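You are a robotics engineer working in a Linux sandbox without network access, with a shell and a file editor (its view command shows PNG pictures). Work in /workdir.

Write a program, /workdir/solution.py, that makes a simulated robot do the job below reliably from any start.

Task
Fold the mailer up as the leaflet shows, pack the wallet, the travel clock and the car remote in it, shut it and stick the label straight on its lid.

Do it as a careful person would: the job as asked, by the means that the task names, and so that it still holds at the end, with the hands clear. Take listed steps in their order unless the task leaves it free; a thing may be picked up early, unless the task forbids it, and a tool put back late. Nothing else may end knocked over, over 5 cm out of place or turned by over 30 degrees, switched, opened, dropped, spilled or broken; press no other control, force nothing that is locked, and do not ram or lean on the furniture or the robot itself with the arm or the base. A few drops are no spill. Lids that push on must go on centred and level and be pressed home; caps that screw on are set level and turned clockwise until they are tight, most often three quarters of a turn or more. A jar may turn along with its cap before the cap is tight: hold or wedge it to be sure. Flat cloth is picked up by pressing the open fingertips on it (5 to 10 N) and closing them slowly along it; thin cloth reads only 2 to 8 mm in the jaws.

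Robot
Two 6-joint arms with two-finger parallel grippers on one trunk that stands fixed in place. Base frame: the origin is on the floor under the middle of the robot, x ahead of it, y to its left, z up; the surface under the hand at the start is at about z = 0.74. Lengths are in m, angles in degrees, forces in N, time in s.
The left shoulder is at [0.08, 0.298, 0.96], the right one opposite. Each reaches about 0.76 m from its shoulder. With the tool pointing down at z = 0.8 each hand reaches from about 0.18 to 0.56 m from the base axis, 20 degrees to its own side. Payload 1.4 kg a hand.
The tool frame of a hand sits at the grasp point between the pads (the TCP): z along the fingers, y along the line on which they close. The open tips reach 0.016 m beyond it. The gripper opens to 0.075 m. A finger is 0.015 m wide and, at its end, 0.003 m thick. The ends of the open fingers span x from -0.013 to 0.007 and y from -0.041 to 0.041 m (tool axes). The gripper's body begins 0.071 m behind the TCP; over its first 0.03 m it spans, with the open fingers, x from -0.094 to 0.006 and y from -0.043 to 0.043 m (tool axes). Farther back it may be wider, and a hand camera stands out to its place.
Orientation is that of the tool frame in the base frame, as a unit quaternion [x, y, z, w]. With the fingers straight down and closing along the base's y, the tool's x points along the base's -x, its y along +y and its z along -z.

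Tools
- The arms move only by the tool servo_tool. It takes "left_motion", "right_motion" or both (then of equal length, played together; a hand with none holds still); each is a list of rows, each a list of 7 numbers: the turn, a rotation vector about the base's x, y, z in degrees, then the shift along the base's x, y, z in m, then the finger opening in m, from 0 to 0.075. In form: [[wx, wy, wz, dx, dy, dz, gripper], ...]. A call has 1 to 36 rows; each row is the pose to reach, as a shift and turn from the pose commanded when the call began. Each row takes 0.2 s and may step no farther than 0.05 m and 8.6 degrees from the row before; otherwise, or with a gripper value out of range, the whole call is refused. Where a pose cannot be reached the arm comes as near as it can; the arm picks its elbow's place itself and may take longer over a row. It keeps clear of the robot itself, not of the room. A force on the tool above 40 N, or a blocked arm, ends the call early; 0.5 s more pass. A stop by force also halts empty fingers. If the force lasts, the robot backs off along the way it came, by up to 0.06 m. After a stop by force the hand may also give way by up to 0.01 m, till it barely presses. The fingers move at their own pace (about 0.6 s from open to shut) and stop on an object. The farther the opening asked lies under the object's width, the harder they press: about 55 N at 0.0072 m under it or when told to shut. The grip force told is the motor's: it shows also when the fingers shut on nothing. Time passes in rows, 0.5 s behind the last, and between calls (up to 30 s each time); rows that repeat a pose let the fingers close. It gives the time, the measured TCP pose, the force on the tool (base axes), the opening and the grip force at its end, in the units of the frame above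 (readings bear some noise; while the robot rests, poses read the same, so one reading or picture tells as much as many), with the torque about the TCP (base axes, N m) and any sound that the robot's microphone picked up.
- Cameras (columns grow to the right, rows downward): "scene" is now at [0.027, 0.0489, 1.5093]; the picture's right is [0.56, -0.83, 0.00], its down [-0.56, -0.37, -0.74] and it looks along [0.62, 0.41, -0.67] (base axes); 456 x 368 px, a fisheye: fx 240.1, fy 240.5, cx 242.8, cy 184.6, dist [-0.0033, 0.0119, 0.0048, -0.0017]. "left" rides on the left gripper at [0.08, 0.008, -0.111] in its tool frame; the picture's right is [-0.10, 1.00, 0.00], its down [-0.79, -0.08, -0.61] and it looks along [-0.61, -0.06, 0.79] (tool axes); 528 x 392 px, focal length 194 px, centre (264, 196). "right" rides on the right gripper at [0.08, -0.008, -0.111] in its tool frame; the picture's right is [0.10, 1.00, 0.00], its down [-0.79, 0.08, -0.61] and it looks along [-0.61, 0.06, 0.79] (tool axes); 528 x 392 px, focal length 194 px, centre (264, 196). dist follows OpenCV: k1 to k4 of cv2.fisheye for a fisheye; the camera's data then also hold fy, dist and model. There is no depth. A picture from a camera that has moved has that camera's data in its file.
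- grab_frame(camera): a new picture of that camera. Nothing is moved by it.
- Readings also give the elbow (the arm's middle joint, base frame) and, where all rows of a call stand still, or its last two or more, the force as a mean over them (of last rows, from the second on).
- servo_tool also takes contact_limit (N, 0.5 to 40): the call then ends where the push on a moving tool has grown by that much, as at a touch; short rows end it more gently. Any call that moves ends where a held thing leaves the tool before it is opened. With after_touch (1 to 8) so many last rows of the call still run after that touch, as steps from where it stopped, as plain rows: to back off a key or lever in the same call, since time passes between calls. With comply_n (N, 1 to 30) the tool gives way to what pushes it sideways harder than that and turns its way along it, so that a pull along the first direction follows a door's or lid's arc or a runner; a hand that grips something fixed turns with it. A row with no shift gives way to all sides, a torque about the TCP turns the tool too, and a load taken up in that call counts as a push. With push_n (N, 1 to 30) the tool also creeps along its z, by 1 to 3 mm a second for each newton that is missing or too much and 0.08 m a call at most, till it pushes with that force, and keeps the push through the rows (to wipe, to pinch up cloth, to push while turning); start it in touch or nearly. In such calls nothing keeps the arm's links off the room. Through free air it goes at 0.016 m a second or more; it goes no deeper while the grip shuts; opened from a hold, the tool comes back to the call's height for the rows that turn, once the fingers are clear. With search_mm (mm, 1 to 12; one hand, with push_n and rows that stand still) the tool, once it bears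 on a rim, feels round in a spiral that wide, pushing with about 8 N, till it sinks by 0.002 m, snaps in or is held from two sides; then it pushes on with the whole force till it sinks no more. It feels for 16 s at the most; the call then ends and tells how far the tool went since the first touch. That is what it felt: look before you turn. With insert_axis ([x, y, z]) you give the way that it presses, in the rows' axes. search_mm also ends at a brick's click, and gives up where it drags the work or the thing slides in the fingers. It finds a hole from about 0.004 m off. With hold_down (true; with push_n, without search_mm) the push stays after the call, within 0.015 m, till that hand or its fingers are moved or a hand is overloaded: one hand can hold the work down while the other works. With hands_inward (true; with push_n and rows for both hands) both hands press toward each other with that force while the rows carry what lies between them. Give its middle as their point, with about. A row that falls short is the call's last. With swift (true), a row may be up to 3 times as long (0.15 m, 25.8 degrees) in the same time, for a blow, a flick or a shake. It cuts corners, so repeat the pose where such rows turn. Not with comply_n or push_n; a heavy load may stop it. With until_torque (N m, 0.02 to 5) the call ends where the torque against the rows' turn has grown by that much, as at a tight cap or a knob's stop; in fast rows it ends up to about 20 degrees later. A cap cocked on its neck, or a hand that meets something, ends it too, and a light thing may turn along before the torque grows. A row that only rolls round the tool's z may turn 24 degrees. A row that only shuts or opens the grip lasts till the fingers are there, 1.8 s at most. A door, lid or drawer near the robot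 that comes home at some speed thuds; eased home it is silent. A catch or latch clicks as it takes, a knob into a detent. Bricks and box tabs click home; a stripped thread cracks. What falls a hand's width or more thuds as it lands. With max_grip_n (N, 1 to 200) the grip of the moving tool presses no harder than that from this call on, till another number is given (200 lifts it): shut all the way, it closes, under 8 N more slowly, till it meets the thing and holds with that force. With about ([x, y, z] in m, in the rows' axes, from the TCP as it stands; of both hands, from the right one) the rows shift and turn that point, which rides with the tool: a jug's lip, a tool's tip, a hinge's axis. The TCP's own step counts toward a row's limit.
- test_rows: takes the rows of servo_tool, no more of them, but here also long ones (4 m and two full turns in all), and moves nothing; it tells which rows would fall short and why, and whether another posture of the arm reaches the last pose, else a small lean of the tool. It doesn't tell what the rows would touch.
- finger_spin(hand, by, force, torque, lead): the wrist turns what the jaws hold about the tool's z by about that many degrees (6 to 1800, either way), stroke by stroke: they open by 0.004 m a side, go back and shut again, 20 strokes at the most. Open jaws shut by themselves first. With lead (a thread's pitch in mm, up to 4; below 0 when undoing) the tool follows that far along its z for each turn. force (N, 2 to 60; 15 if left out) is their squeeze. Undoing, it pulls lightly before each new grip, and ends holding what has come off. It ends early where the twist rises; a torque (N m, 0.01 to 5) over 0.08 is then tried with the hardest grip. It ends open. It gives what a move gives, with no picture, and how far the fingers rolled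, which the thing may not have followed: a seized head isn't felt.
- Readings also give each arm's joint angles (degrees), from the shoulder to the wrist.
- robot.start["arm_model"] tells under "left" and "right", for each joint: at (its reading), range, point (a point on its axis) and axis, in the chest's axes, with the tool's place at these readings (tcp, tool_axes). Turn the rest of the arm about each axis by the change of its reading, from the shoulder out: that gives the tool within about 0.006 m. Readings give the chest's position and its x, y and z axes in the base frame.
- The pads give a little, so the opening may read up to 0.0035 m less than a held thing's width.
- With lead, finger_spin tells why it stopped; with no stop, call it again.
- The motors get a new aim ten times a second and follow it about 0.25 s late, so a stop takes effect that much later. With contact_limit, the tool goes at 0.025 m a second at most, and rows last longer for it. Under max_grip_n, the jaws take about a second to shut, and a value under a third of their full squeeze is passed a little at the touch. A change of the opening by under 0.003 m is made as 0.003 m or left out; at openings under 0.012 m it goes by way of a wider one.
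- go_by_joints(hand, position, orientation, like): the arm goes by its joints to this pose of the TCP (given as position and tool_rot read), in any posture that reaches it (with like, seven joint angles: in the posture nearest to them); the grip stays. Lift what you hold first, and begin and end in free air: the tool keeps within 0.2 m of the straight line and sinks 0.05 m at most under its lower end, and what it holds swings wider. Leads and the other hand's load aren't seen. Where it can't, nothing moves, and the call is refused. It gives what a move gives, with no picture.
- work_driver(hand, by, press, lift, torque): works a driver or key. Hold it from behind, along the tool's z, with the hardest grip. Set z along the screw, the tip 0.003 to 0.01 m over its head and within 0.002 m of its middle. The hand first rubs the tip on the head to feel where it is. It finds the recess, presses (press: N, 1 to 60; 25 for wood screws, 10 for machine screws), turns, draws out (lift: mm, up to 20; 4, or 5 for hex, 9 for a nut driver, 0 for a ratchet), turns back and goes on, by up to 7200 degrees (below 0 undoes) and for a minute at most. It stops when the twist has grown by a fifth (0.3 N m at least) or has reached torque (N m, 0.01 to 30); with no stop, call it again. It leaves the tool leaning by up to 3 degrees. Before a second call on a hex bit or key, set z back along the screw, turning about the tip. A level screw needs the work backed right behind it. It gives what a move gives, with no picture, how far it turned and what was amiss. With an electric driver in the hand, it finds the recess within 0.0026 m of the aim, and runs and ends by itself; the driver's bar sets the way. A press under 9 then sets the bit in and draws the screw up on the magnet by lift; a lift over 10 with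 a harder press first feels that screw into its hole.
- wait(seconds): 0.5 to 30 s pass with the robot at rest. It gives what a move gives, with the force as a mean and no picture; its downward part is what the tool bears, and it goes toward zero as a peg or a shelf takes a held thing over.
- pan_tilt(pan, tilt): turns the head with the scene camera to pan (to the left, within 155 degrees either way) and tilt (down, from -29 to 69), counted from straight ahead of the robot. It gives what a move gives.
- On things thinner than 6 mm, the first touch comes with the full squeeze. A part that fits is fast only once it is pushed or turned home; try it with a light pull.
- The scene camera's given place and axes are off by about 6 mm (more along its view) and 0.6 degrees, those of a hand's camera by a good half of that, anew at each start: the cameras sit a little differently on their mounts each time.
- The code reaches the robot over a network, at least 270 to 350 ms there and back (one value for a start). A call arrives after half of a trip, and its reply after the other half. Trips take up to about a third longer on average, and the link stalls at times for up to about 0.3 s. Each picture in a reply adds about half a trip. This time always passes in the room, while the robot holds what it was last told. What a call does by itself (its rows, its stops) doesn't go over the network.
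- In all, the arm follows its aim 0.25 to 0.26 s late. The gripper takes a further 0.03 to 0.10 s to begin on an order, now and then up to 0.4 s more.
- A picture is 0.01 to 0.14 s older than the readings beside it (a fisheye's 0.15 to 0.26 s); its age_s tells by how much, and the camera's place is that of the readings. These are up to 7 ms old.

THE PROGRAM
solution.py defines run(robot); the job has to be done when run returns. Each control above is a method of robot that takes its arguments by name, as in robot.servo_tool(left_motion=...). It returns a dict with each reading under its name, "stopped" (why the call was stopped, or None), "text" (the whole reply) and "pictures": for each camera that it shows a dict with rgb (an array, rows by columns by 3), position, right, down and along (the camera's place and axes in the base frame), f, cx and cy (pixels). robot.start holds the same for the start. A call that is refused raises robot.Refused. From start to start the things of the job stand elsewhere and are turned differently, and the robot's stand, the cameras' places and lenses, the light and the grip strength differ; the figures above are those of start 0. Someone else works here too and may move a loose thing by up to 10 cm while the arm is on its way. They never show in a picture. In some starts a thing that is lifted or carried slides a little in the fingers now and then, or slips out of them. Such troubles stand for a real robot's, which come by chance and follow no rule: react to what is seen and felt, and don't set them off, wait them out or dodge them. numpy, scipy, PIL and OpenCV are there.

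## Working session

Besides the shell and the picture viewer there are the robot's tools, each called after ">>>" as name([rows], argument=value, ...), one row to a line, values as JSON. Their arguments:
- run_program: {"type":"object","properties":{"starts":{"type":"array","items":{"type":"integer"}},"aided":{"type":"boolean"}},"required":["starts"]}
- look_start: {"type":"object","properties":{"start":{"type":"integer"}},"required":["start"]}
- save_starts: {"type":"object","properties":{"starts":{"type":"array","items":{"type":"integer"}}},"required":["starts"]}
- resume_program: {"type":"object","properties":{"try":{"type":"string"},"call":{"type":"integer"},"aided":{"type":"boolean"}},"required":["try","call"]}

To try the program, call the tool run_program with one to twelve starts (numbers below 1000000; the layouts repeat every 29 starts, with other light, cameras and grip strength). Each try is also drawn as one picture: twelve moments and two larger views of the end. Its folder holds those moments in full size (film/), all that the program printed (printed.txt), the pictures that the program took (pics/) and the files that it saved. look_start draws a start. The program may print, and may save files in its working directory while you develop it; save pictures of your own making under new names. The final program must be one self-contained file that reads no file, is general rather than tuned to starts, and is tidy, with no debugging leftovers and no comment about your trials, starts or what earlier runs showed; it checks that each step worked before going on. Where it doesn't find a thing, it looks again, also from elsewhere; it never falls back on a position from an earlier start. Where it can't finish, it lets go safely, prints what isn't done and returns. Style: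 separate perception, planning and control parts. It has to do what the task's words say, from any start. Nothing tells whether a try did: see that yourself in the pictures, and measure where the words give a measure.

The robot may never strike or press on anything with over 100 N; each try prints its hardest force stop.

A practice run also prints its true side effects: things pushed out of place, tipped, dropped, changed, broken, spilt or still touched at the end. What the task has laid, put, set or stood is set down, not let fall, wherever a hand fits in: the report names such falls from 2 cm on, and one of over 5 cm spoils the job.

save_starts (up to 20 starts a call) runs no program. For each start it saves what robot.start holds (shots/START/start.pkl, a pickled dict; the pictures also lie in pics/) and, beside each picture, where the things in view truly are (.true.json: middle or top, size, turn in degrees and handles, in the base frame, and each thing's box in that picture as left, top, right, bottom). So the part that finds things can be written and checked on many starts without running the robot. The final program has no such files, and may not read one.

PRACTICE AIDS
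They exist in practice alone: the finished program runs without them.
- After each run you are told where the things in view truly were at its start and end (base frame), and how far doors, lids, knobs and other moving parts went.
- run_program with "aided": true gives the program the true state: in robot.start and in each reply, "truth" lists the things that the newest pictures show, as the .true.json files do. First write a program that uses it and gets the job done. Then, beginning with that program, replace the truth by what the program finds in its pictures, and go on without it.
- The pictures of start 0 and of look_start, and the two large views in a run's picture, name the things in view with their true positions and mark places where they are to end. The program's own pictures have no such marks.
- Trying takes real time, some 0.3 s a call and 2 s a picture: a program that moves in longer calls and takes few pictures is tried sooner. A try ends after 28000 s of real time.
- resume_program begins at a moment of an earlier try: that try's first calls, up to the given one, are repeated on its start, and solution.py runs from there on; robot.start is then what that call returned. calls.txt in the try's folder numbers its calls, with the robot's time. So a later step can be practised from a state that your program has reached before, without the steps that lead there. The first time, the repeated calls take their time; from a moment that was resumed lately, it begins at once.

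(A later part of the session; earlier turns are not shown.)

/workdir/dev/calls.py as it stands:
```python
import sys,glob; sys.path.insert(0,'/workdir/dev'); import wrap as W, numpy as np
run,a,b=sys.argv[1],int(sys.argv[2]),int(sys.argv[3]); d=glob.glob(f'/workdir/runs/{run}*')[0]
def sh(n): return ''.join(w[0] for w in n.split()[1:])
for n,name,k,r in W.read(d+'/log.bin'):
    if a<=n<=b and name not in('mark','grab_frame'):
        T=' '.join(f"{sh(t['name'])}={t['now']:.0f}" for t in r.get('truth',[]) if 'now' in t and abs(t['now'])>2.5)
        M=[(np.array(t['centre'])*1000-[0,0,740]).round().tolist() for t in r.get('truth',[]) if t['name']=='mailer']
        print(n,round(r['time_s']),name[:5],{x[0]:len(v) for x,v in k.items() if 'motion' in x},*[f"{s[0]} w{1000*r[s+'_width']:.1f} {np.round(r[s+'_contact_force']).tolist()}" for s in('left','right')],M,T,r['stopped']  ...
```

>>> run_program(starts=[13,10,22,16,5,3,27,20], aided=true)

```text
start 13: the program ran to its end; ended at 1499 s after 503 calls; force stops 0; side effects: none; picture: runs/117_start13/film.png
truly, at the start (base frame, m): mailer middle [0.458, 0.052, 0.741], turned -88.0 degrees; wallet middle [0.491, 0.461, 0.748], turned -73.0 degrees; mailer inside top [0.462, 0.052, 0.743], turned -88.0 degrees; travel clock middle [0.695, 0.4, 0.748], turned -104.0 degrees; car remote middle [0.733, -0.082, 0.748], turned 8.0 degrees; label middle [0.496, -0.341, 0.815], turned -71.0 degrees; mailer left front ear middle [0.37, 0.165, 0.741], turned to -0.0 degrees (shut 90.0, open 0.0); mailer front wall middle [0.374, 0.048, 0.741], turned to 0.0 degrees (shut 90.0, open 0.0); mailer left outer wall middle [0.452, 0.186, 0.741], turned to -0.0 degrees (shut 90.0, open 0.0); mailer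 left wall top middle [0.45, 0.225, 0.741], turned to -0.0 degrees (shut 90.0, open 0.0); mailer left inner wall middle [0.449, 0.262, 0.741], turned to -0.0 degrees (shut 90.0, open 0.0); label feeder middle [0.541, -0.326, 0.777], turned -71.0 degrees; mailer left back ear middle [0.536, 0.172, 0.741], turned to 0.0 degrees (shut 90.0, open 0.0); mailer right front ear middle [0.38, -0.068, 0.741], turned to -0.0 degrees (shut 90.0, open 0.0); mailer back wall middle [0.542, 0.056, 0.741], turned to -0.0 degrees (shut 90.0, open 0.0); mailer right inner wall middle [0.467, -0.159, 0.741], turned to -0.0 degrees (shut 90.0, open 0.0)
truly, at the end (base frame, m): label middle [0.414, -0.024, 0.812], turned -85.0 degrees
truly, parts that move: mailer left front ear turns from 90 (shut) to 0 (open) degrees: -0 at the start, -11.4 to 151.5 on the way, 89.4 at the end; mailer front wall turns from 90 (shut) to 0 (open) degrees: 0 at the start, 0 to 142 on the way, 89.3 at the end; mailer left outer wall turns from 90 (shut) to 0 (open) degrees: -0 at the start, -2.7 to 90.4 on the way, 89.6 at the end; mailer left wall top turns from 90 (shut) to 0 (open) degrees: -0 at the start, -0 to 89.4 on the way, 89 at the end; mailer left inner wall turns from 90 (shut) to 0 (open) degrees: -0 at the start, -0 to 128.3 on the way, 90.4 at the end; mailer left back ear turns from 90 (shut) to 0 (open) degrees: 0 at the start, -1.3 to 151.7 on the way, 89.4 at the end; mailer right front ear turns from 90 (shut) to 0 (open) degrees: -0 at the start, -11.4 to 154.1 on the way, 89.4 at the end; mailer back wall turns from 90 (shut) to 0 (open) degrees: -0 at the start, -0 to 91.8 on the way, 91.1 at the end
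The label is on the lid, turned by -1 degrees.
OK 1499

start 10: the program ran to its end; ended at 1558 s after 538 calls; force stops 0; side effects: none; picture: runs/117_start10/film.png
truly, at the start (base frame, m): mailer middle [0.252, 0.032, 0.741], turned -95.0 degrees; wallet middle [0.545, 0.191, 0.748], turned -36.0 degrees; mailer inside top [0.256, 0.031, 0.743], turned -95.0 degrees; travel clock middle [0.417, 0.305, 0.748], turned 70.0 degrees; car remote middle [0.628, -0.186, 0.748], turned 124.0 degrees; label middle [0.423, -0.48, 0.815], turned -55.0 degrees; mailer left back ear middle [0.344, 0.141, 0.741], turned to 0.0 degrees (shut 90.0, open 0.0); mailer left outer wall middle [0.263, 0.165, 0.741], turned to -0.0 degrees (shut 90.0, open 0.0); mailer left wall top middle [0.266, 0.204, 0.741], turned to -0.0 degrees (shut 90.0, open 0.0); mailer back wall middle [0.336, 0.025, 0.741], turned to -0.0 degrees (shut 90.0, open 0.0); label feeder middle [0.462, -0.453, 0.777], turned -55.0 degrees; mailer left lid wing middle [0.427, 0.131, 0.741], turned to 0.0 degrees (shut 90.0, open 0.0); mailer left inner wall middle [0.269, 0.242, 0.741], turned to -0.0 degrees (shut 90.0, open 0.0); mailer left front ear middle [0.179, 0.154, 0.741], turned to -0.0 degrees (shut 90.0, open 0.0); mailer lid middle [0.419, 0.018, 0.741], turned to -0.0 degrees (shut 90.0, open 0.0); mailer front wall middle [0.168, 0.038, 0.741], turned to -0.0 degrees (shut 90.0, open 0.0)
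truly, at the end (base frame, m): label middle [0.416, -0.062, 0.812], turned -86.0 degrees; label feeder middle [0.462, -0.453, 0.777], turned -55.0 degrees
truly, parts that move: mailer left back ear turns from 90 (shut) to 0 (open) degrees: 0 at the start, -1.3 to 154.8 on the way, 89.4 at the end; mailer left outer wall turns from 90 (shut) to 0 (open) degrees: -0 at the start, -0.5 to 90.4 on the way, 89.6 at the end; mailer left wall top turns from 90 (shut) to 0 (open) degrees: -0 at the start, -0 to 91.1 on the way, 90.9 at the end; mailer back wall turns from 90 (shut) to 0 (open) degrees: -0 at the start, -0 to 91.1 on the way, 91.1 at the end; mailer left lid wing turns from 90 (shut) to 0 (open) degrees: 0 at the start, -4.8 to 155.4 on the way, 89.2 at the end; mailer left inner wall turns from 90 (shut) to 0 (open) degrees: -0 at the start, -0 to 131.6 on the way, 88.6 at the end; mailer left front ear turns from 90 (shut) to 0 (open) degrees: -0 at the start, -13.3 to 153.3 on the way, 89.4 at the end; mailer lid turns from 90 (shut) to 0 (open) degrees: -0 at the start, -1.5 to 91.5 on the way, 91.4 at the end
The label is on the lid, turned by -0 degrees.
OK 1558

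start 22: the program ran to its end; ended at 1434 s after 499 calls; force stops 0; side effects: none; picture: runs/117_start22/film.png
truly, at the start (base frame, m): mailer middle [0.434, 0.084, 0.741], turned -119.0 degrees; wallet middle [0.286, 0.39, 0.748], turned 62.0 degrees; mailer inside top [0.438, 0.082, 0.743], turned -119.0 degrees; travel clock middle [0.415, 0.42, 0.748], turned 62.0 degrees; car remote middle [0.271, -0.224, 0.748], turned 132.0 degrees; label middle [0.571, -0.322, 0.815], turned -54.0 degrees; mailer front wall middle [0.361, 0.126, 0.741], turned to 0.0 degrees (shut 90.0, open 0.0); mailer right inner wall middle [0.331, -0.099, 0.741], turned to -0.0 degrees (shut 90.0, open 0.0); mailer right wall top middle [0.35, -0.066, 0.741], turned to -0.0 degrees (shut 90.0, open 0.0); mailer left front ear middle [0.419, 0.226, 0.741], turned to -0.0 degrees (shut 90.0, open 0.0); mailer right front ear middle [0.305, 0.023, 0.741], turned to -0.0 degrees (shut 90.0, open 0.0); mailer right outer wall middle [0.369, -0.033, 0.741], turned to -0.0 degrees (shut 90.0, open 0.0); mailer left outer wall middle [0.5, 0.201, 0.741], turned to -0.0 degrees (shut 90.0, open 0.0); mailer left wall top middle [0.519, 0.235, 0.741], turned to -0.0 degrees (shut 90.0, open 0.0); mailer right back ear middle [0.45, -0.058, 0.741], turned to 0.0 degrees (shut 90.0, open 0.0); mailer left inner wall middle [0.538, 0.268, 0.741], turned to -0.0 degrees (shut 90.0, open 0.0)
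truly, at the end (base frame, m): label middle [0.413, -0.039, 0.812], turned -87.0 degrees
truly, parts that move: mailer front wall turns from 90 (shut) to 0 (open) degrees: 0 at the start, 0 to 142.1 on the way, 89.3 at the end; mailer right inner wall turns from 90 (shut) to 0 (open) degrees: -0 at the start, -0 to 127.7 on the way, 95.6 at the end; mailer right wall top turns from 90 (shut) to 0 (open) degrees: -0 at the start, -1.1 to 84.2 on the way, 83.8 at the end; mailer left front ear turns from 90 (shut) to 0 (open) degrees: -0 at the start, -11.8 to 137.6 on the way, 89.4 at the end; mailer right front ear turns from 90 (shut) to 0 (open) degrees: -0 at the start, -11.8 to 156.8 on the way, 89.4 at the end; mailer right outer wall turns from 90 (shut) to 0 (open) degrees: -0 at the start, -0.2 to 90.4 on the way, 89.6 at the end; mailer left outer wall turns from 90 (shut) to 0 (open) degrees: -0 at the start, -0.8 to 90.4 on the way, 89.6 at the end; mailer left wall top turns from 90 (shut) to 0 (open) degrees: -0 at the start, -0 to 89.4 on the way, 89.1 at the end
The label is on the lid, turned by -1 degrees.
OK 1434

start 16: the program ran to its end; ended at 1476 s after 496 calls; force stops 0; side effects: none; picture: runs/117_start16/film.png
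truly, at the start (base frame, m): mailer middle [0.413, 0.092, 0.741], turned -86.0 degrees; wallet middle [0.632, 0.443, 0.748], turned 55.0 degrees; mailer inside top [0.417, 0.092, 0.743], turned -86.0 degrees; travel clock middle [0.524, 0.363, 0.748], turned -49.0 degrees; car remote middle [0.751, -0.089, 0.748], turned 118.0 degrees; label middle [0.551, -0.308, 0.815], turned -91.0 degrees; mailer left front ear middle [0.322, 0.202, 0.741], turned to -0.0 degrees (shut 90.0, open 0.0); mailer left outer wall middle [0.403, 0.225, 0.741], turned to -0.0 degrees (shut 90.0, open 0.0); mailer left wall top middle [0.401, 0.264, 0.741], turned to -0.0 degrees (shut 90.0, open 0.0); mailer left inner wall middle [0.398, 0.302, 0.741], turned to -0.0 degrees (shut 90.0, open 0.0); mailer front wall middle [0.329, 0.086, 0.741], turned to -0.0 degrees (shut 90.0, open 0.0); mailer left back ear middle [0.487, 0.214, 0.741], turned to 0.0 degrees (shut 90.0, open 0.0); mailer back wall middle [0.497, 0.097, 0.741], turned to -0.0 degrees (shut 90.0, open 0.0); mailer left lid wing middle [0.571, 0.216, 0.741], turned to 0.0 degrees (shut 90.0, open 0.0); mailer right front ear middle [0.338, -0.03, 0.741], turned to -0.0 degrees (shut 90.0, open 0.0); mailer right outer wall middle [0.422, -0.042, 0.741], turned to -0.0 degrees (shut 90.0, open 0.0)
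truly, at the end (base frame, m): label middle [0.404, -0.009, 0.812], turned -87.0 degrees
truly, parts that move: mailer left front ear turns from 90 (shut) to 0 (open) degrees: -0 at the start, -14.3 to 150.8 on the way, 89.4 at the end; mailer left outer wall turns from 90 (shut) to 0 (open) degrees: -0 at the start, -4 to 90.2 on the way, 89.6 at the end; mailer left wall top turns from 90 (shut) to 0 (open) degrees: -0 at the start, -0 to 89.3 on the way, 89 at the end; mailer left inner wall turns from 90 (shut) to 0 (open) degrees: -0 at the start, -0 to 129.7 on the way, 90.5 at the end; mailer front wall turns from 90 (shut) to 0 (open) degrees: -0 at the start, -0 to 143.3 on the way, 89.3 at the end; mailer left back ear turns from 90 (shut) to 0 (open) degrees: 0 at the start, -1.3 to 147.4 on the way, 89.4 at the end; mailer back wall turns from 90 (shut) to 0 (open) degrees: -0 at the start, -0 to 91.1 on the way, 91.1 at the end; mailer left lid wing turns from 90 (shut) to 0 (open) degrees: 0 at the start, -1.4 to 152.7 on the way, 89.2 at the end
The label is on the lid, turned by -1 degrees.
OK 1476

start 5: the program ran to its end; ended at 1475 s after 538 calls; force stops 0; side effects: none; picture: runs/117_start5/film.png
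truly, at the start (base frame, m): mailer middle [0.322, 0.004, 0.741], turned -100.0 degrees; wallet middle [0.362, 0.359, 0.748], turned 103.0 degrees; mailer inside top [0.326, 0.003, 0.743], turned -100.0 degrees; travel clock middle [0.497, 0.348, 0.748], turned -82.0 degrees; car remote middle [0.568, -0.24, 0.748], turned 64.0 degrees; label middle [0.393, -0.44, 0.815], turned -80.0 degrees; mailer left outer wall middle [0.346, 0.136, 0.741], turned to -0.0 degrees (shut 90.0, open 0.0); mailer left front ear middle [0.261, 0.134, 0.741], turned to -0.0 degrees (shut 90.0, open 0.0); mailer left wall top middle [0.353, 0.174, 0.741], turned to -0.0 degrees (shut 90.0, open 0.0); mailer left inner wall middle [0.36, 0.212, 0.741], turned to -0.0 degrees (shut 90.0, open 0.0); mailer left back ear middle [0.425, 0.104, 0.741], turned to 0.0 degrees (shut 90.0, open 0.0); mailer front wall middle [0.239, 0.019, 0.741], turned to -0.0 degrees (shut 90.0, open 0.0); label feeder middle [0.44, -0.432, 0.777], turned -80.0 degrees; mailer back wall middle [0.406, -0.011, 0.741], turned to -0.0 degrees (shut 90.0, open 0.0); mailer left lid wing middle [0.506, 0.085, 0.741], turned to 0.0 degrees (shut 90.0, open 0.0); mailer lid middle [0.487, -0.026, 0.741], turned to -0.0 degrees (shut 90.0, open 0.0)
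truly, at the end (base frame, m): mailer middle [0.429, 0.031, 0.741], turned -90.0 degrees; wallet middle [0.362, 0.359, 0.748], turned 103.0 degrees; mailer inside top [0.433, 0.031, 0.743], turned -90.0 degrees; travel clock middle [0.497, 0.348, 0.748], turned -82.0 degrees; car remote middle [0.551, -0.229, 0.748], turned 38.0 degrees; label middle [0.393, -0.44, 0.815], turned -80.0 degrees; label feeder middle [0.44, -0.432, 0.777], turned -80.0 degrees
truly, parts that move: mailer left outer wall turns from 90 (shut) to 0 (open) degrees: -0 at the start, -0.3 to 90.3 on the way, 89.6 at the end; mailer left front ear turns from 90 (shut) to 0 (open) degrees: -0 at the start, -13.4 to 150.3 on the way, 89.4 at the end; mailer left wall top turns from 90 (shut) to 0 (open) degrees: -0 at the start, -0 to 88 on the way, 87.9 at the end; mailer left inner wall turns from 90 (shut) to 0 (open) degrees: -0 at the start, -0 to 131.6 on the way, 91.5 at the end; mailer left back ear turns from 90 (shut) to 0 (open) degrees: 0 at the start, -1.3 to 152.6 on the way, 89.4 at the end; mailer front wall turns from 90 (shut) to 0 (open) degrees: -0 at the start, -0 to 142.9 on the way, 90.8 at the end; mailer back wall turns from 90 (shut) to 0 (open) degrees: -0 at the start, -0 to 89.6 on the way, 89.6 at the end; mailer left lid wing turns from 90 (shut) to 0 (open) degrees: 0 at the start, -1.5 to 0.3 on the way, -1.4 at the end
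FAIL pack the remote: Trouble('the remote does not get into the box') 1475

start 3: the program ran to its end; ended at 1500 s after 504 calls; force stops 0; side effects: none; picture: runs/117_start3/film.png
truly, at the start (base frame, m): mailer middle [0.445, -0.031, 0.741], turned -96.0 degrees; wallet middle [0.261, 0.142, 0.748], turned 173.0 degrees; mailer inside top [0.449, -0.032, 0.743], turned -96.0 degrees; travel clock middle [0.271, 0.347, 0.748], turned 132.0 degrees; car remote middle [0.36, -0.309, 0.748], turned -38.0 degrees; label middle [0.325, -0.467, 0.815], turned -105.0 degrees; mailer right front ear middle [0.351, -0.138, 0.741], turned to -0.0 degrees (shut 90.0, open 0.0); mailer right inner wall middle [0.423, -0.241, 0.741], turned to -0.0 degrees (shut 90.0, open 0.0); mailer right wall top middle [0.427, -0.203, 0.741], turned to -0.0 degrees (shut 90.0, open 0.0); mailer front wall middle [0.362, -0.022, 0.741], turned to 0.0 degrees (shut 90.0, open 0.0); mailer left front ear middle [0.375, 0.093, 0.741], turned to -0.0 degrees (shut 90.0, open 0.0); mailer right outer wall middle [0.431, -0.164, 0.741], turned to -0.0 degrees (shut 90.0, open 0.0); mailer right back ear middle [0.516, -0.156, 0.741], turned to 0.0 degrees (shut 90.0, open 0.0); mailer left outer wall middle [0.459, 0.102, 0.741], turned to -0.0 degrees (shut 90.0, open 0.0); mailer left wall top middle [0.464, 0.141, 0.741], turned to -0.0 degrees (shut 90.0, open 0.0); label feeder middle [0.371, -0.479, 0.777], turned -105.0 degrees
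truly, at the end (base frame, m): label middle [0.408, -0.003, 0.812], turned -86.0 degrees; label feeder middle [0.371, -0.479, 0.777], turned -105.0 degrees
truly, parts that move: mailer right front ear turns from 90 (shut) to 0 (open) degrees: -0 at the start, -14.6 to 155.3 on the way, 89.4 at the end; mailer right inner wall turns from 90 (shut) to 0 (open) degrees: -0 at the start, -0 to 128.7 on the way, 94.5 at the end; mailer right wall top turns from 90 (shut) to 0 (open) degrees: -0 at the start, -0.6 to 85.2 on the way, 84.9 at the end; mailer front wall turns from 90 (shut) to 0 (open) degrees: 0 at the start, 0 to 143.5 on the way, 89.3 at the end; mailer left front ear turns from 90 (shut) to 0 (open) degrees: -0 at the start, -14.6 to 140.5 on the way, 89.4 at the end; mailer right outer wall turns from 90 (shut) to 0 (open) degrees: -0 at the start, -0.9 to 90.4 on the way, 89.6 at the end; mailer right back ear turns from 90 (shut) to 0 (open) degrees: 0 at the start, -6.3 to 156.3 on the way, 89.4 at the end; mailer left outer wall turns from 90 (shut) to 0 (open) degrees: -0 at the start, -1.3 to 90.4 on the way, 89.6 at the end
The label is on the lid, turned by 0 degrees.
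OK 1500

start 27: the program ran to its end; ended at 1480 s after 500 calls; force stops 0; side effects: none; picture: runs/117_start27/film.png
truly, at the start (base frame, m): mailer middle [0.389, 0.134, 0.741], turned -117.0 degrees; wallet middle [0.441, 0.476, 0.748], turned -125.0 degrees; mailer inside top [0.392, 0.132, 0.743], turned -117.0 degrees; travel clock middle [0.579, 0.385, 0.748], turned -90.0 degrees; car remote middle [0.663, -0.064, 0.748], turned -139.0 degrees; label middle [0.583, -0.244, 0.815], turned -101.0 degrees; mailer left front ear middle [0.367, 0.276, 0.741], turned to -0.0 degrees (shut 90.0, open 0.0); label feeder middle [0.63, -0.253, 0.777], turned -101.0 degrees; mailer right inner wall middle [0.294, -0.054, 0.741], turned to -0.0 degrees (shut 90.0, open 0.0); mailer left inner wall middle [0.483, 0.323, 0.741], turned to -0.0 degrees (shut 90.0, open 0.0); mailer left wall top middle [0.466, 0.289, 0.741], turned to -0.0 degrees (shut 90.0, open 0.0); mailer left outer wall middle [0.449, 0.254, 0.741], turned to -0.0 degrees (shut 90.0, open 0.0); mailer front wall middle [0.313, 0.172, 0.741], turned to 0.0 degrees (shut 90.0, open 0.0); mailer right wall top middle [0.311, -0.02, 0.741], turned to -0.0 degrees (shut 90.0, open 0.0)
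truly, at the end (base frame, m): label middle [0.416, 0.013, 0.812], turned -87.0 degrees
truly, parts that move: mailer left front ear turns from 90 (shut) to 0 (open) degrees: -0 at the start, -12 to 161 on the way, 89.4 at the end; mailer right inner wall turns from 90 (shut) to 0 (open) degrees: -0 at the start, -0 to 128.9 on the way, 93.4 at the end; mailer left inner wall turns from 90 (shut) to 0 (open) degrees: -0 at the start, -0 to 134.7 on the way, 88.8 at the end; mailer left wall top turns from 90 (shut) to 0 (open) degrees: -0 at the start, -0 to 90.9 on the way, 90.6 at the end; mailer left outer wall turns from 90 (shut) to 0 (open) degrees: -0 at the start, -1.3 to 90.4 on the way, 89.6 at the end; mailer front wall turns from 90 (shut) to 0 (open) degrees: 0 at the start, 0 to 142.2 on the way, 89.3 at the end; mailer right wall top turns from 90 (shut) to 0 (open) degrees: -0 at the start, -0.4 to 86.4 on the way, 86 at the end; mailer right outer wall turns from 90 (shut) to 0 (open) degrees: -0 at the start, -0.8 to 90.3 on the way, 89.6 at the end
The label is on the lid, turned by -1 degrees.
OK 1480

start 20: the program ran to its end; ended at 1536 s after 529 calls; force stops 0; side effects: none; picture: runs/117_start20/film.png
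truly, at the start (base frame, m): mailer middle [0.433, 0.172, 0.741], turned -84.0 degrees; wallet middle [0.554, 0.394, 0.748], turned -3.0 degrees; mailer inside top [0.437, 0.172, 0.743], turned -84.0 degrees; travel clock middle [0.628, 0.58, 0.748], turned -27.0 degrees; car remote middle [0.375, -0.128, 0.748], turned -120.0 degrees; label middle [0.564, -0.142, 0.815], turned -106.0 degrees; mailer right front ear middle [0.362, 0.048, 0.741], turned to -0.0 degrees (shut 90.0, open 0.0); mailer right wall top middle [0.45, 0.0, 0.741], turned to -0.0 degrees (shut 90.0, open 0.0); mailer right outer wall middle [0.446, 0.039, 0.741], turned to -0.0 degrees (shut 90.0, open 0.0); mailer front wall middle [0.349, 0.163, 0.741], turned to 0.0 degrees (shut 90.0, open 0.0); mailer right inner wall middle [0.454, -0.038, 0.741], turned to -0.0 degrees (shut 90.0, open 0.0); mailer right back ear middle [0.527, 0.064, 0.741], turned to 0.0 degrees (shut 90.0, open 0.0); mailer left inner wall middle [0.411, 0.382, 0.741], turned to -0.0 degrees (shut 90.0, open 0.0); mailer left front ear middle [0.338, 0.279, 0.741], turned to -0.0 degrees (shut 90.0, open 0.0); mailer left wall top middle [0.415, 0.344, 0.741], turned to -0.0 degrees (shut 90.0, open 0.0); mailer back wall middle [0.517, 0.181, 0.741], turned to -0.0 degrees (shut 90.0, open 0.0)
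truly, at the end (base frame, m): label middle [0.416, -0.002, 0.812], turned -88.0 degrees
truly, parts that move: mailer right front ear turns from 90 (shut) to 0 (open) degrees: -0 at the start, -12.9 to 153.1 on the way, 89.4 at the end; mailer right wall top turns from 90 (shut) to 0 (open) degrees: -0 at the start, -0.4 to 83.3 on the way, 82.9 at the end; mailer right outer wall turns from 90 (shut) to 0 (open) degrees: -0 at the start, -0.6 to 90.3 on the way, 89.7 at the end; mailer front wall turns from 90 (shut) to 0 (open) degrees: 0 at the start, 0 to 142.7 on the way, 89.3 at the end; mailer right inner wall turns from 90 (shut) to 0 (open) degrees: -0 at the start, -0 to 126.8 on the way, 96.5 at the end; mailer right back ear turns from 90 (shut) to 0 (open) degrees: 0 at the start, -5.9 to 157.1 on the way, 89.4 at the end; mailer left inner wall turns from 90 (shut) to 0 (open) degrees: -0 at the start, -0 to 133.9 on the way, 89.8 at the end; mailer left front ear turns from 90 (shut) to 0 (open) degrees: -0 at the start, -12.9 to 137.1 on the way, 89.4 at the end
The label is on the lid, turned by -1 degrees.
OK 1535
```

```bash
cd /workdir; for s in 13 10 22 16 3 27 20; do echo "--- $s"; grep -E "INTERR|LOST|in box|label|end|FAIL|STOP|NOTE|raking|back_off" runs/117_start$s/dev.txt | cut -c1-170; done; echo; grep -n "== 8" -A70 runs/117_start5/dev.txt | cut -c1-190
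```

```text
--- 13
 63   106 > raking remote
 76   171 > raking clock
 81   188 > raking clock
268   754    STOP stopped in row 28 (right hand): the held thing left the tool; the commanded pose is now the measured one
274   781    NOTE heard click
331   954    STOP stopped in row 32 (left hand): the held thing left the tool; the commanded pose is now the measured one
339   989    NOTE heard click
377  1086 in box remote True 0.32 [37. 10. 11.] -90 tilt 0 [0.743, 0.759]
392  1137 in box clock True 0.56 [-29.  -3.  11.] -90 tilt 0 [0.743, 0.759]
408  1193 in box wallet True 0.8 [-1.9  8.  28. ] -1 tilt 1 [0.759, 0.776]
471  1382 == 13 stick the label on
473  1388 close label True 0.75 scene err [-3.5 -2.5 -1.1] err [-4.6 -1.5 -1.2]
476  1399 close label False 0.04 scene err [ 5.3  2.6 -1.2] err [ 5.3  2.6 -1.2]
490  1430 label [-4.5  0.1 -0.8] 0.73 [14.6 -5.3 72. ] 0 tilt 3 [0.81, 0.814]
499  1491 > back_off
502  1491 end fr=89 lo=90 lt=89 li=90 ba=91 ri=96 ro=90 rt=84 li=91 tu=88 [14.6 -5.3 72. ] 0 tilt 2 [0.81, 0.814]
--- 10
 63   107 > raking wallet
281   746    STOP stopped in row 28 (right hand): the held thing left the tool; the commanded pose is now the measured one
287   773    NOTE heard click
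349   957    STOP stopped in row 28 (left hand): the held thing left the tool; the commanded pose is now the measured one
351   961    STOP stopped in row 4 (left hand): the held thing left the tool; the commanded pose is now the measured one
360  1000    NOTE heard click
400  1105 in box remote False 0.0 [263.8 -39.2   8. ] -54 tilt 0 [0.74, 0.756]
415  1150 in box remote True 0.32 [38.3  8.7 11. ] -89 tilt 0 [0.743, 0.759]
430  1194 in box clock True 0.52 [-29.2  -6.   11. ] 89 tilt 0 [0.743, 0.759]
445  1249 in box wallet True 0.84 [-4.7  9.2 28. ] 0 tilt 0 [0.759, 0.776]
506  1436 == 13 stick the label on
508  1443 close label True 0.75 scene err [-3.  -3.9  0.1] err [-4.6 -0.5 -0.2]
511  1454 close label False 0.09 scene err [ 5.4  6.6 -0.2] err [ 5.4  6.6 -0.2]
525  1489 label [-7.5 -3.1 -0.3] 0.72 [16.5 -8.2 72. ] 0 tilt 3 [0.81, 0.814]
534  1550 > back_off
537  1550 end lo=90 lt=91 ba=91 li=89 li=91 fr=89 ri=99 rt=80 tu=88 ro=90 [16.5 -8.2 72. ] 0 tilt 2 [0.81, 0.814]
--- 22
245   655    STOP stopped in row 28 (right hand): the held thing left the tool; the commanded pose is now the measured one
254   694    NOTE heard click
315   877    STOP stopped in row 28 (left hand): the held thing left the tool; the commanded pose is now the measured one
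317   880    STOP stopped in row 4 (left hand): the held thing left the tool; the commanded pose is now the measured one
322   902    NOTE heard click
362  1000 in box remote False 0.0 [259. -80.   8.] -45 tilt 0 [0.74, 0.756]
377  1044 in box remote True 0.37 [38.  2. 11.] 89 tilt 0 [0.743, 0.759]
392  1088 in box clock True 0.52 [-28.  -4.  11.] -90 tilt 0 [0.743, 0.759]
407  1131 in box wallet True 0.8 [-2. 10. 28.] 1 tilt 1 [0.759, 0.776]
467  1316 == 13 stick the label on
469  1322 close label True 0.69 scene err [ 2.8 -0.6 -0.4] err [ 2.8 -0.2 -0.2]
472  1333 close label False 0.08 scene err [13.8  4.7  0.8] err [13.8  4.7  0.8]
486  1365 label [-8.6  2.2 -0.7] 0.76 [12.6 -7.7 72. ] 0 tilt 3 [0.81, 0.814]
495  1426 > back_off
498  1426 end fr=89 ri=96 rt=84 ro=90 lo=90 lt=89 li=90 ba=91 li=91 tu=88 [12.6 -7.7 72. ] 0 tilt 3 [0.81, 0.814]
--- 16
 63   110 > raking remote
250   707    STOP stopped in row 29 (right hand): the held thing left the tool; the commanded pose is now the measured one
252   711    STOP stopped in row 2 (right hand): the held thing left the tool; the commanded pose is now the measured one
256   727    NOTE heard click
316   919    NOTE heard click
352  1016 in box remote True 0.32 [39.   1.7 11. ] 89 tilt 0 [0.743, 0.759]
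367  1066 in box clock True 0.58 [-29.   -1.5  11. ] -90 tilt 0 [0.743, 0.759]
384  1113 in box wallet False 0.0 [-391.   167.2    8. ] -77 tilt 0 [0.74, 0.756]
400  1165 in box wallet True 0.8 [-4.  9. 28.] 0 tilt 1 [0.759, 0.776]
464  1358 == 13 stick the label on
466  1364 close label True 0.78 scene err [ 1.7 -0.6  0.3] err [0.8 1.6 0. ]
469  1376 close label False 0.07 scene err [13.8  1.6  0. ] err [13.8  1.6  0. ]
483  1406 label [-8.5 -3.5 -0.9] 0.73 [16.6 -8.9 72. ] 0 tilt 3 [0.81, 0.814]
492  1468 > back_off
495  1468 end lo=90 lt=89 li=90 fr=89 ba=91 ro=90 rt=84 li=91 ri=95 tu=88 [16.6 -8.9 72. ] 0 tilt 2 [0.81, 0.814]
--- 3
256   723    STOP stopped in row 27 (right hand): the held thing left the tool; the commanded pose is now the measured one
258   727    STOP stopped in row 5 (right hand): the held thing left the tool; the commanded pose is now the measured one
264   754    NOTE heard click
324   939    STOP stopped in row 28 (left hand): the held thing left the tool; the commanded pose is now the measured one
326   943    STOP stopped in row 5 (left hand): the held thing left the tool; the commanded pose is now the measured one
331   965    NOTE heard click
349  1011 look [] [423.  10. -90.] moved [-2. -5. -0.] true fr=90 ba=89 | est  | err [2.4 5.3 0.4] ri=-4 rt=5 sh 0.59 0.5s LOST
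353  1018 look [] [423.  10. -90.] moved [-2. -5. -0.] true fr=90 ba=89 | est  | err [2.4 5.3 0.4] ri=-4 rt=5 sh 0.58 0.5s LOST
377  1080 in box remote True 0.28 [37.  8. 11.] -90 tilt 0 [0.743, 0.759]
394  1126 in box clock False 0.01 [-286.  -57.    8.] 60 tilt 0 [0.74, 0.756]
409  1172 in box clock True 0.6 [-29.  -2.  11.] -90 tilt 0 [0.743, 0.759]
424  1222 in box wallet True 0.9 [ 2.  9. 28.] 0 tilt 1 [0.759, 0.776]
472  1380 == 13 stick the label on
474  1386 close label True 0.8 scene err [-1.4 -2.1 -0.4] err [-0.9 -1.   0.1]
477  1398 close label False 0.07 scene err [11.1 -5.   0.1] err [11.1 -5.   0.1]
491  1430 label [-6.9 -1.2  0.4] 0.76 [14.6 -7.8 72. ] 1 tilt 3 [0.81, 0.814]
500  1492 > back_off
503  1492 end ri=94 rt=85 fr=89 ro=90 lo=90 lt=89 li=90 ba=91 li=91 tu=88 [15.6 -7.8 72. ] 1 tilt 2 [0.81, 0.814]
--- 27
 63   111 > raking remote
 77   170 > raking clock
274   767    STOP stopped in row 29 (right hand): the held thing left the tool; the commanded pose is now the measured one
276   771    STOP stopped in row 4 (right hand): the held thing left the tool; the commanded pose is now the measured one
285   810    NOTE heard click
347   998    STOP stopped in row 29 (left hand): the held thing left the tool; the commanded pose is now the measured one
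351  1013    NOTE heard click
389  1112 in box remote True 0.44 [37.  3. 11.] -90 tilt 0 [0.743, 0.759]
404  1160 in box clock True 0.61 [-28.  -4.  11.] 89 tilt 0 [0.743, 0.759]
419  1205 in box wallet True 0.82 [-4.9  8.1 28. ] -1 tilt 0 [0.759, 0.776]
468  1363 == 13 stick the label on
470  1368 close label True 0.77 scene err [-2.5 -2.2  0.5] err [-3.3 -2.6 -0.5]
473  1380 close label False 0.08 scene err [ 7.7 -3.6 -0.5] err [ 7.7 -3.6 -0.5]
487  1410 label [-3.5 -0.  -0.7] 0.66 [15.8 -4.8 72. ] 0 tilt 3 [0.811, 0.814]
496  1472 > back_off
499  1472 end ri=93 li=89 lt=91 lo=90 fr=89 rt=86 ro=90 ba=91 li=91 tu=88 [15.8 -4.8 72. ] 0 tilt 3 [0.81, 0.814]
--- 20
 63   111 > raking clock
 82   175    STOP stopped in row 7 (right hand): the held thing left the tool; the commanded pose is now the measured one
 82   175    INTERRUPTED stopped in row 7 (right hand): the held thing left the tool; the commanded pose is now the measured one
 82   175 > back_off
283   769    STOP stopped in row 28 (right hand): the held thing left the tool; the commanded pose is now the measured one
289   795    NOTE heard click
351   980    STOP stopped in row 28 (left hand): the held thing left the tool; the commanded pose is now the measured one
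353   984    STOP stopped in row 6 (left hand): the held thing left the tool; the commanded pose is now the measured one
360  1017    NOTE heard click
405  1133 in box remote True 0.29 [39. -0. 11.] -90 tilt 0 [0.743, 0.759]
420  1182 in box clock True 0.54 [-28.  -4.  11.] 89 tilt 0 [0.743, 0.759]
436  1237 in box wallet True 0.87 [-2.8  9.1 28. ] 0 tilt 1 [0.759, 0.776]
497  1422 == 13 stick the label on
499  1426 close label True 0.68 scene err [ 1.1 -1.5 -0. ] err [0.2 0.7 0.2]
502  1438 close label False 0.08 scene err [11.2 -0.3  0.2] err [11.2 -0.3  0.2]
516  1467 label [-5.6 -5.  -0.8] 0.69 [16.7 -5.9 72. ] -1 tilt 3 [0.81, 0.814]
525  1528 > back_off
528  1528 end rt=83 ro=90 fr=89 ri=96 li=90 lt=90 ba=91 lo=90 li=91 tu=88 [16.7 -5.9 72. ] -1 tilt 2 [0.81, 0.814]

48:312   878 == 8 pack the remote
49-321   901 look [] [420.  34. -90.] moved [-5. -1.  0.] true fr=91 ba=90 | est  | err [ 1.  -2.4 -0.3] fr=-4 sh 0.69 0.1s 
50-326   910 look [] [422.  33. -90.] moved [1. 1. 0.] true  | est ba=89 fr=90 | err [ 0.1  1.7 -0.3]  sh 0.76 0.1s 
51-329   921 > put_aside remote
52-332   928 close remote True 0.8 scene err [-1.5 -4.6 -6.4] err [ 1.5 -0.1 -0.3]
53-334   934 > carry remote 1 [ 547. -223.    6.] w 33.1
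54-342   956 look [] [422.  33. -90.] moved [-0. -2.  0.] true  | est ba=89 fr=90 | err [-0.7  1.3 -0.3]  sh 0.76 0.1s 
55-343   956 in box remote False 0.0 [258. 123.   8.] -51 tilt 0 [0.74, 0.756]
56-346   968 > put_aside remote
57-349   974 close remote True 0.77 scene err [-3.1 -3.9 11.8] err [ 1.3 -0.6  0.2]
58-351   981 > carry remote 1 [ 550. -221.    6.] w 33.1
59-359  1002 look [] [422.  33. -90.] moved [ 1. -1.  0.] true  | est ba=89 fr=90 | err [-0.2  0.8 -0.1]  sh 0.77 0.1s 
60-360  1002 in box remote False 0.0 [260. 120.   8.] -52 tilt 0 [0.74, 0.756]
61-363  1014 > put_aside remote
62-366  1020 close remote True 0.78 scene err [-3.2 -3.7 12.8] err [ 1.6 -1.4 -0.5]
63-368  1027 > carry remote 1 [ 550. -221.    6.] w 33.1
64-376  1048 look [] [422.  33. -90.] moved [ 0. -1.  0.] true  | est ba=89 fr=90 | err [-0.2  1.  -0.2]  sh 0.78 0.1s 
65-377  1048 in box remote False 0.0 [258. 123.   8.] -52 tilt 0 [0.74, 0.756]
66-380  1060 > put_aside remote
67-383  1066 close remote True 0.78 scene err [-2.7 -3.  12. ] err [ 1.8 -1.2  0.2]
68-385  1073 > carry remote 1 [ 550. -221.    6.] w 33.1
69-393  1094 look [] [422.  33. -90.] moved [ 0. -1.  0.] true  | est ba=89 fr=90 | err [-0.1  1.  -0.2]  sh 0.77 0.1s 
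70-394  1094 in box remote False 0.0 [258. 121.   8.] -51 tilt 0 [0.74, 0.756]
71-397  1105 > put_aside remote
72-400  1112 close remote True 0.77 scene err [-3.  -3.1 11.4] err [ 1.4 -0.7 -0.1]
73-402  1118 > carry remote 1 [ 550. -221.    6.] w 33.1
74-410  1140 look [] [422.  33. -90.] moved [ 0. -1.  0.] true  | est ba=89 fr=90 | err [-0.3  1.1 -0.1]  sh 0.77 0.1s 
75-411  1140 in box remote False 0.0 [259. 119.   8.] -51 tilt 0 [0.74, 0.756]
76-414  1151 > put_aside remote
77-417  1157 close remote True 0.78 scene err [-2.5 -3.5 11.2] err [ 2.1 -0.7 -0.2]
78-419  1164 > carry remote 1 [ 550. -221.    6.] w 33.1
79-427  1185 look [] [422.  33. -90.] moved [ 0. -1.  0.] true  | est ba=89 fr=90 | err [-0.3  1.1 -0.2]  sh 0.77 0.1s 
80-428  1185 in box remote False 0.0 [259. 119.   8.] -52 tilt 0 [0.74, 0.756]
81-428  1185    INTERRUPTED the remote does not get into the box
82-428  1185 > back_off
83-431  1185 look [] [422.  33. -90.] moved [ 0. -1.  0.] true  | est ba=89 fr=90 | err [-0.3  1.2 -0.2]  sh 0.78 0.1s 
84-434  1198 > put_aside remote
85-437  1204 close remote True 0.76 scene err [-2.7 -3.9 12.6] err [ 2.  -1.  -0.4]
86-439  1212 > carry remote 1 [ 550. -221.    6.] w 33.1
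87-447  1233 look [] [422.  33. -90.] moved [ 0. -1.  0.] true ba=90 | est fr=90 | err [-0.2  0.7 -0.1]  sh 0.78 0.1s 
88-448  1233 in box remote False 0.0 [259. 120.   8.] -52 tilt 0 [0.74, 0.756]
89-451  1244 > put_aside remote
90-454  1250 close remote True 0.76 scene err [-3.2 -4.2 13.1] err [ 2.2 -1.  -0.2]
91-456  1257 > carry remote 1 [ 550. -221.    6.] w 33.1
92-464  1279 look [] [422.  33. -90.] moved [ 0. -1.  0.] true  | est ba=89 fr=90 | err [-0.4  1.  -0.3]  sh 0.77 0.1s 
93-465  1279 in box remote False 0.0 [260. 119.   8.] -52 tilt 0 [0.74, 0.756]
94-468  1290 > put_aside remote
95-471  1296 close remote True 0.76 scene err [-2.8 -2.8 12.8] err [ 1.5 -0.8 -0.4]
96-473  1303 > carry remote 1 [ 550. -221.    6.] w 33.1
97-481  1324 look [] [422.  33. -90.] moved [ 0. -1.  0.] true  | est ba=89 fr=90 | err [-0.2  0.8 -0.1]  sh 0.76 0.1s 
98-482  1324 in box remote False 0.0 [257. 122.   8.] -51 tilt 0 [0.74, 0.756]
99-485  1336 > put_aside remote
100-488  1342 close remote True 0.78 scene err [-1.9 -2.5 12.8] err [ 1.6 -0.8 -0.5]
101-490  1349 > carry remote 1 [ 550. -221.    6.] w 33.1
102-498  1370 look [] [422.  33. -90.] moved [ 0. -1.  0.] true  | est ba=89 fr=90 | err [-0.5  1.3 -0.2]  sh 0.76 0.1s 
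103-499  1370 in box remote False 0.0 [258. 120.   8.] -51 tilt 0 [0.74, 0.756]
104-502  1382 > put_aside remote
105-505  1388 close remote True 0.76 scene err [-2.8 -2.9 11.4] err [ 2.3 -0.2 -0.9]
106-507  1395 > carry remote 1 [ 550. -221.    6.] w 32.9
107-515  1416 look [] [422.  33. -90.] moved [ 1. -1.  0.] true  | est ba=89 fr=90 | err [-0.5  1.1 -0.3]  sh 0.75 0.1s 
108-516  1416 in box remote False 0.0 [259. 119.   8.] -51 tilt 0 [0.74, 0.756]
109-519  1428 > put_aside remote
110-522  1434 close remote True 0.78 scene err [-2.6 -3.1 11.8] err [ 1.9 -0.9  0.3]
111-524  1441 > carry remote 1 [ 550. -221.    6.] w 33.1
112-532  1462 look [] [422.  33. -90.] moved [ 0. -1.  0.] true  | est ba=89 fr=90 | err [-0.4  1.  -0.2]  sh 0.78 0.1s 
113-533  1462 in box remote False 0.0 [260. 122.   8.] -52 tilt 0 [0.74, 0.756]
114-533  1462 FAIL pack the remote: Trouble('the remote does not get into the box') 
115-533  1462 > back_off
116-536  1462 end lo=90 lfe=89 lt=88 li=92 lw=-1 li=-2 rfe=89 ri=90 rt=89 rw=0 tu=0 ro=90 [471. -36.  75.] 10 tilt 0 [0.815, 0.816]
117-538  1475 END FAIL pack the remote: Trouble('the remote does not get into the box')
```

```bash
cd /workdir; sed -n 4,26p runs/117_start20/dev.txt | cut -c1-200; python dev/calls.py 117_start20 76 88 | cut -c1-250; echo; grep -n "^34[0-9]\|^35[0-9]\|^36[0-3]" runs/117_start3/dev.txt | cut -c1-200; sed -n 438,459p src/2_perception.py; for s in 13 10 22 16 3 27 20 5; do grep -o "sh 0\.[0-9]*" runs/117_start$s/dev.txt | sort | head -4 | tr '\n' ' '; echo; done
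```

```text
 61   111 gauge [-5.9 -1.6 -0.1]
 61   111 == 2 lay the blank straight
 62   111 > put_aside clock
 63   111 > raking clock
 65   125 close clock True 0.82 scene err [ 3.5  6.4 -2.3] err [-0.5  0.5 -0. ]
 70   140 close clock True 0.83 scene err [2.8 4.6 0.8] err [ 2.  -0.9  0.5]
 72   147 > carry clock -1 [582. 549.   8.] w 49.0
 76   158 > put_aside remote
 79   164 close remote True 0.73 scene err [ 1.7  2.2 -5.2] err [ 0.1  1.3 -3. ]
 81   171 > carry remote 1 [ 401. -325.    6.] w 33.8
 82   175    STOP stopped in row 7 (right hand): the held thing left the tool; the commanded pose is now the measured one
 82   175    INTERRUPTED stopped in row 7 (right hand): the held thing left the tool; the commanded pose is now the measured one
 82   175 > back_off
 89   188 > put_aside remote
 92   194 close remote True 0.76 scene err [ 5.  -0.9 -3. ] err [0.1 1.2 3.5]
 94   200 > carry remote 1 [ 401. -325.    6.] w 33.5
 98   212 > drag_stroke [427. 170. -84.] [350.  75. -90.]
106   237 look [] [354.  80. -89.] moved [4. 5. 1.] true  | est  | err [1.8 0.6 0.2]  sh 0.84 0.1s 
106   237 places (0, 90) {'prise': (350, 75, -90), 'front': (395, 115, -98), 'back': (395, 115, -98), 'walls': (395, 95, -90), 'right': (395, -45, -90), 'left': (380, -5, -98), 'pack': (425, 35, -90),
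106   237 == 3 raise the inner walls
114   259 look [] [354.  80. -89.] moved [-2. -1. -0.] true  | est  | err [0.6 1.  0.1]  sh 0.85 0.1s 
125   298 look ['right inner'] [355.  79. -89.] moved [ 0. -2. -0.] true ri=47 | est  | err [1.3 0.3 0.3]  sh 0.84 0.1s 
136   336 look ['left inner'] [355.  79. -89.] moved [-1. -0. -0.] true ri=47 li=48 | est  | err [0.8 1.  0.3]  sh 0.84 0.2s 
78 164 servo {'r': 19} l w75.0 [1.0, 0.0, 0.0] r w58.0 [-0.0, 0.0, 1.0] [[433.0, 172.0, 1.0]]  
80 169 servo {'r': 17} l w75.0 [0.0, 1.0, 0.0] r w33.8 [-0.0, -0.0, 1.0] [[433.0, 172.0, 1.0]]  
81 171 servo {'r': 4} l w75.0 [1.0, 1.0, 1.0] r w33.8 [-3.0, -0.0, -2.0] [[433.0, 172.0, 1.0]]  
82 175 servo {'r': 10} l w75.0 [3.0, 1.0, 1.0] r w0.0 [-2.0, -0.0, -0.0] [[433.0, 172.0, 1.0]]  stopped in row 7 (right hand): the held thing left the tool; the commanded pose is now the measured one
83 178 servo {'r': 13} l w75.0 [-0.0, 1.0, 1.0] r w13.9 [3.0, 1.0, -2.0] [[433.0, 172.0, 1.0]]  
84 181 servo {'l': 9} l w75.0 [-1.0, -2.0, -4.0] r w13.9 [0.0, 0.0, -0.0] [[433.0, 172.0, 1.0]]  
85 185 servo {'r': 14} l w75.0 [-1.0, -1.0, -2.0] r w75.0 [-0.0, -0.0, -1.0] [[433.0, 172.0, 1.0]]  
86 186 go_by {} l w75.0 [-1.0, -1.0, -2.0] r w75.0 [1.0, -0.0, -0.0] [[433.0, 172.0, 1.0]]  
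87 188 servo {'l': 5} l w75.0 [1.0, 0.0, 0.0] r w75.0 [0.0, -1.0, -1.0] [[433.0, 172.0, 1.0]]  
88 188 go_by {} l w75.0 [-0.0, 1.0, 1.0] r w75.0 [1.0, 1.0, -1.0] [[433.0, 172.0, 1.0]]  

54:340   985 look [] [383. -46. -98.] moved [ 2. -2.  1.] true  | est fr=89 ba=88 | err [-0.9  0.7  0.2] ri=-4 rt=5 sh 0.77 0.1s 
55:340   985 == 8 pack the remote
56:349  1011 look [] [423.  10. -90.] moved [-2. -5. -0.] true fr=90 ba=89 | est  | err [2.4 5.3 0.4] ri=-4 rt=5 sh 0.59 0.5s LOST
57:353  1018 look [] [423.  10. -90.] moved [-2. -5. -0.] true fr=90 ba=89 | est  | err [2.4 5.3 0.4] ri=-4 rt=5 sh 0.58 0.5s LOST
58:357  1025 look [] [423.  10. -90.] moved [-2. -5. -0.] true fr=90 ba=89 | est  | err [-2.4 -1.6  0.7] ri=-4 rt=5 sh 0.61 0.1s 
59:362  1035 look [] [424.  13. -90.] moved [ 3.  5. -1.] true  | est fr=89 ba=88 | err [-1.1  1.8 -0.1] ri=-4 rt=5 sh 0.78 0.1s 
    def track_mailer(self, pictures, scans):
        """Measures the mailer's pose and folds. scans gives the angles to try for the folds that may have changed much."""
        world = self.world
        loose = [name for name in PANELS if name in scans or name in world.loose]
        pose, folds = world.poses['mailer'], dict(world.folds)
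        for reach, turn in ((0, 0), (40, 10), (160, 40), (200, 180)):
            guess = self.search('mailer', pictures[0], pose, (reach, reach), turn, 5) if reach else pose
            if guess is None:
                continue
            world.poses['mailer'] = guess
            world.poses['mailer'] = self.fit_mailer(pictures, [], (12, 7, 4)).values
            for name, angles in scans.items():
                self.scan_fold(pictures, name, angles)
            found = self.fit_mailer(pictures, loose, (6, 4, 3))
            world.poses['mailer'] = found.values[:3]
            world.folds.update(zip(loose, found.values[3:]))
            self.share = found.share
            if found.count > 100 and found.share > 0.6:
                return True
            world.poses['mailer'] = pose
            world.folds.update(folds)
        return False
sh 0.61 sh 0.66 sh 0.70 sh 0.70 
sh 0.64 sh 0.66 sh 0.70 sh 0.71 
sh 0.68 sh 0.68 sh 0.70 sh 0.71 
sh 0.61 sh 0.63 sh 0.67 sh 0.69 
sh 0.58 sh 0.59 sh 0.61 sh 0.72 
sh 0.63 sh 0.68 sh 0.70 sh 0.71 
sh 0.64 sh 0.65 sh 0.69 sh 0.69 
sh 0.66 sh 0.68 sh 0.69 sh 0.72 
```

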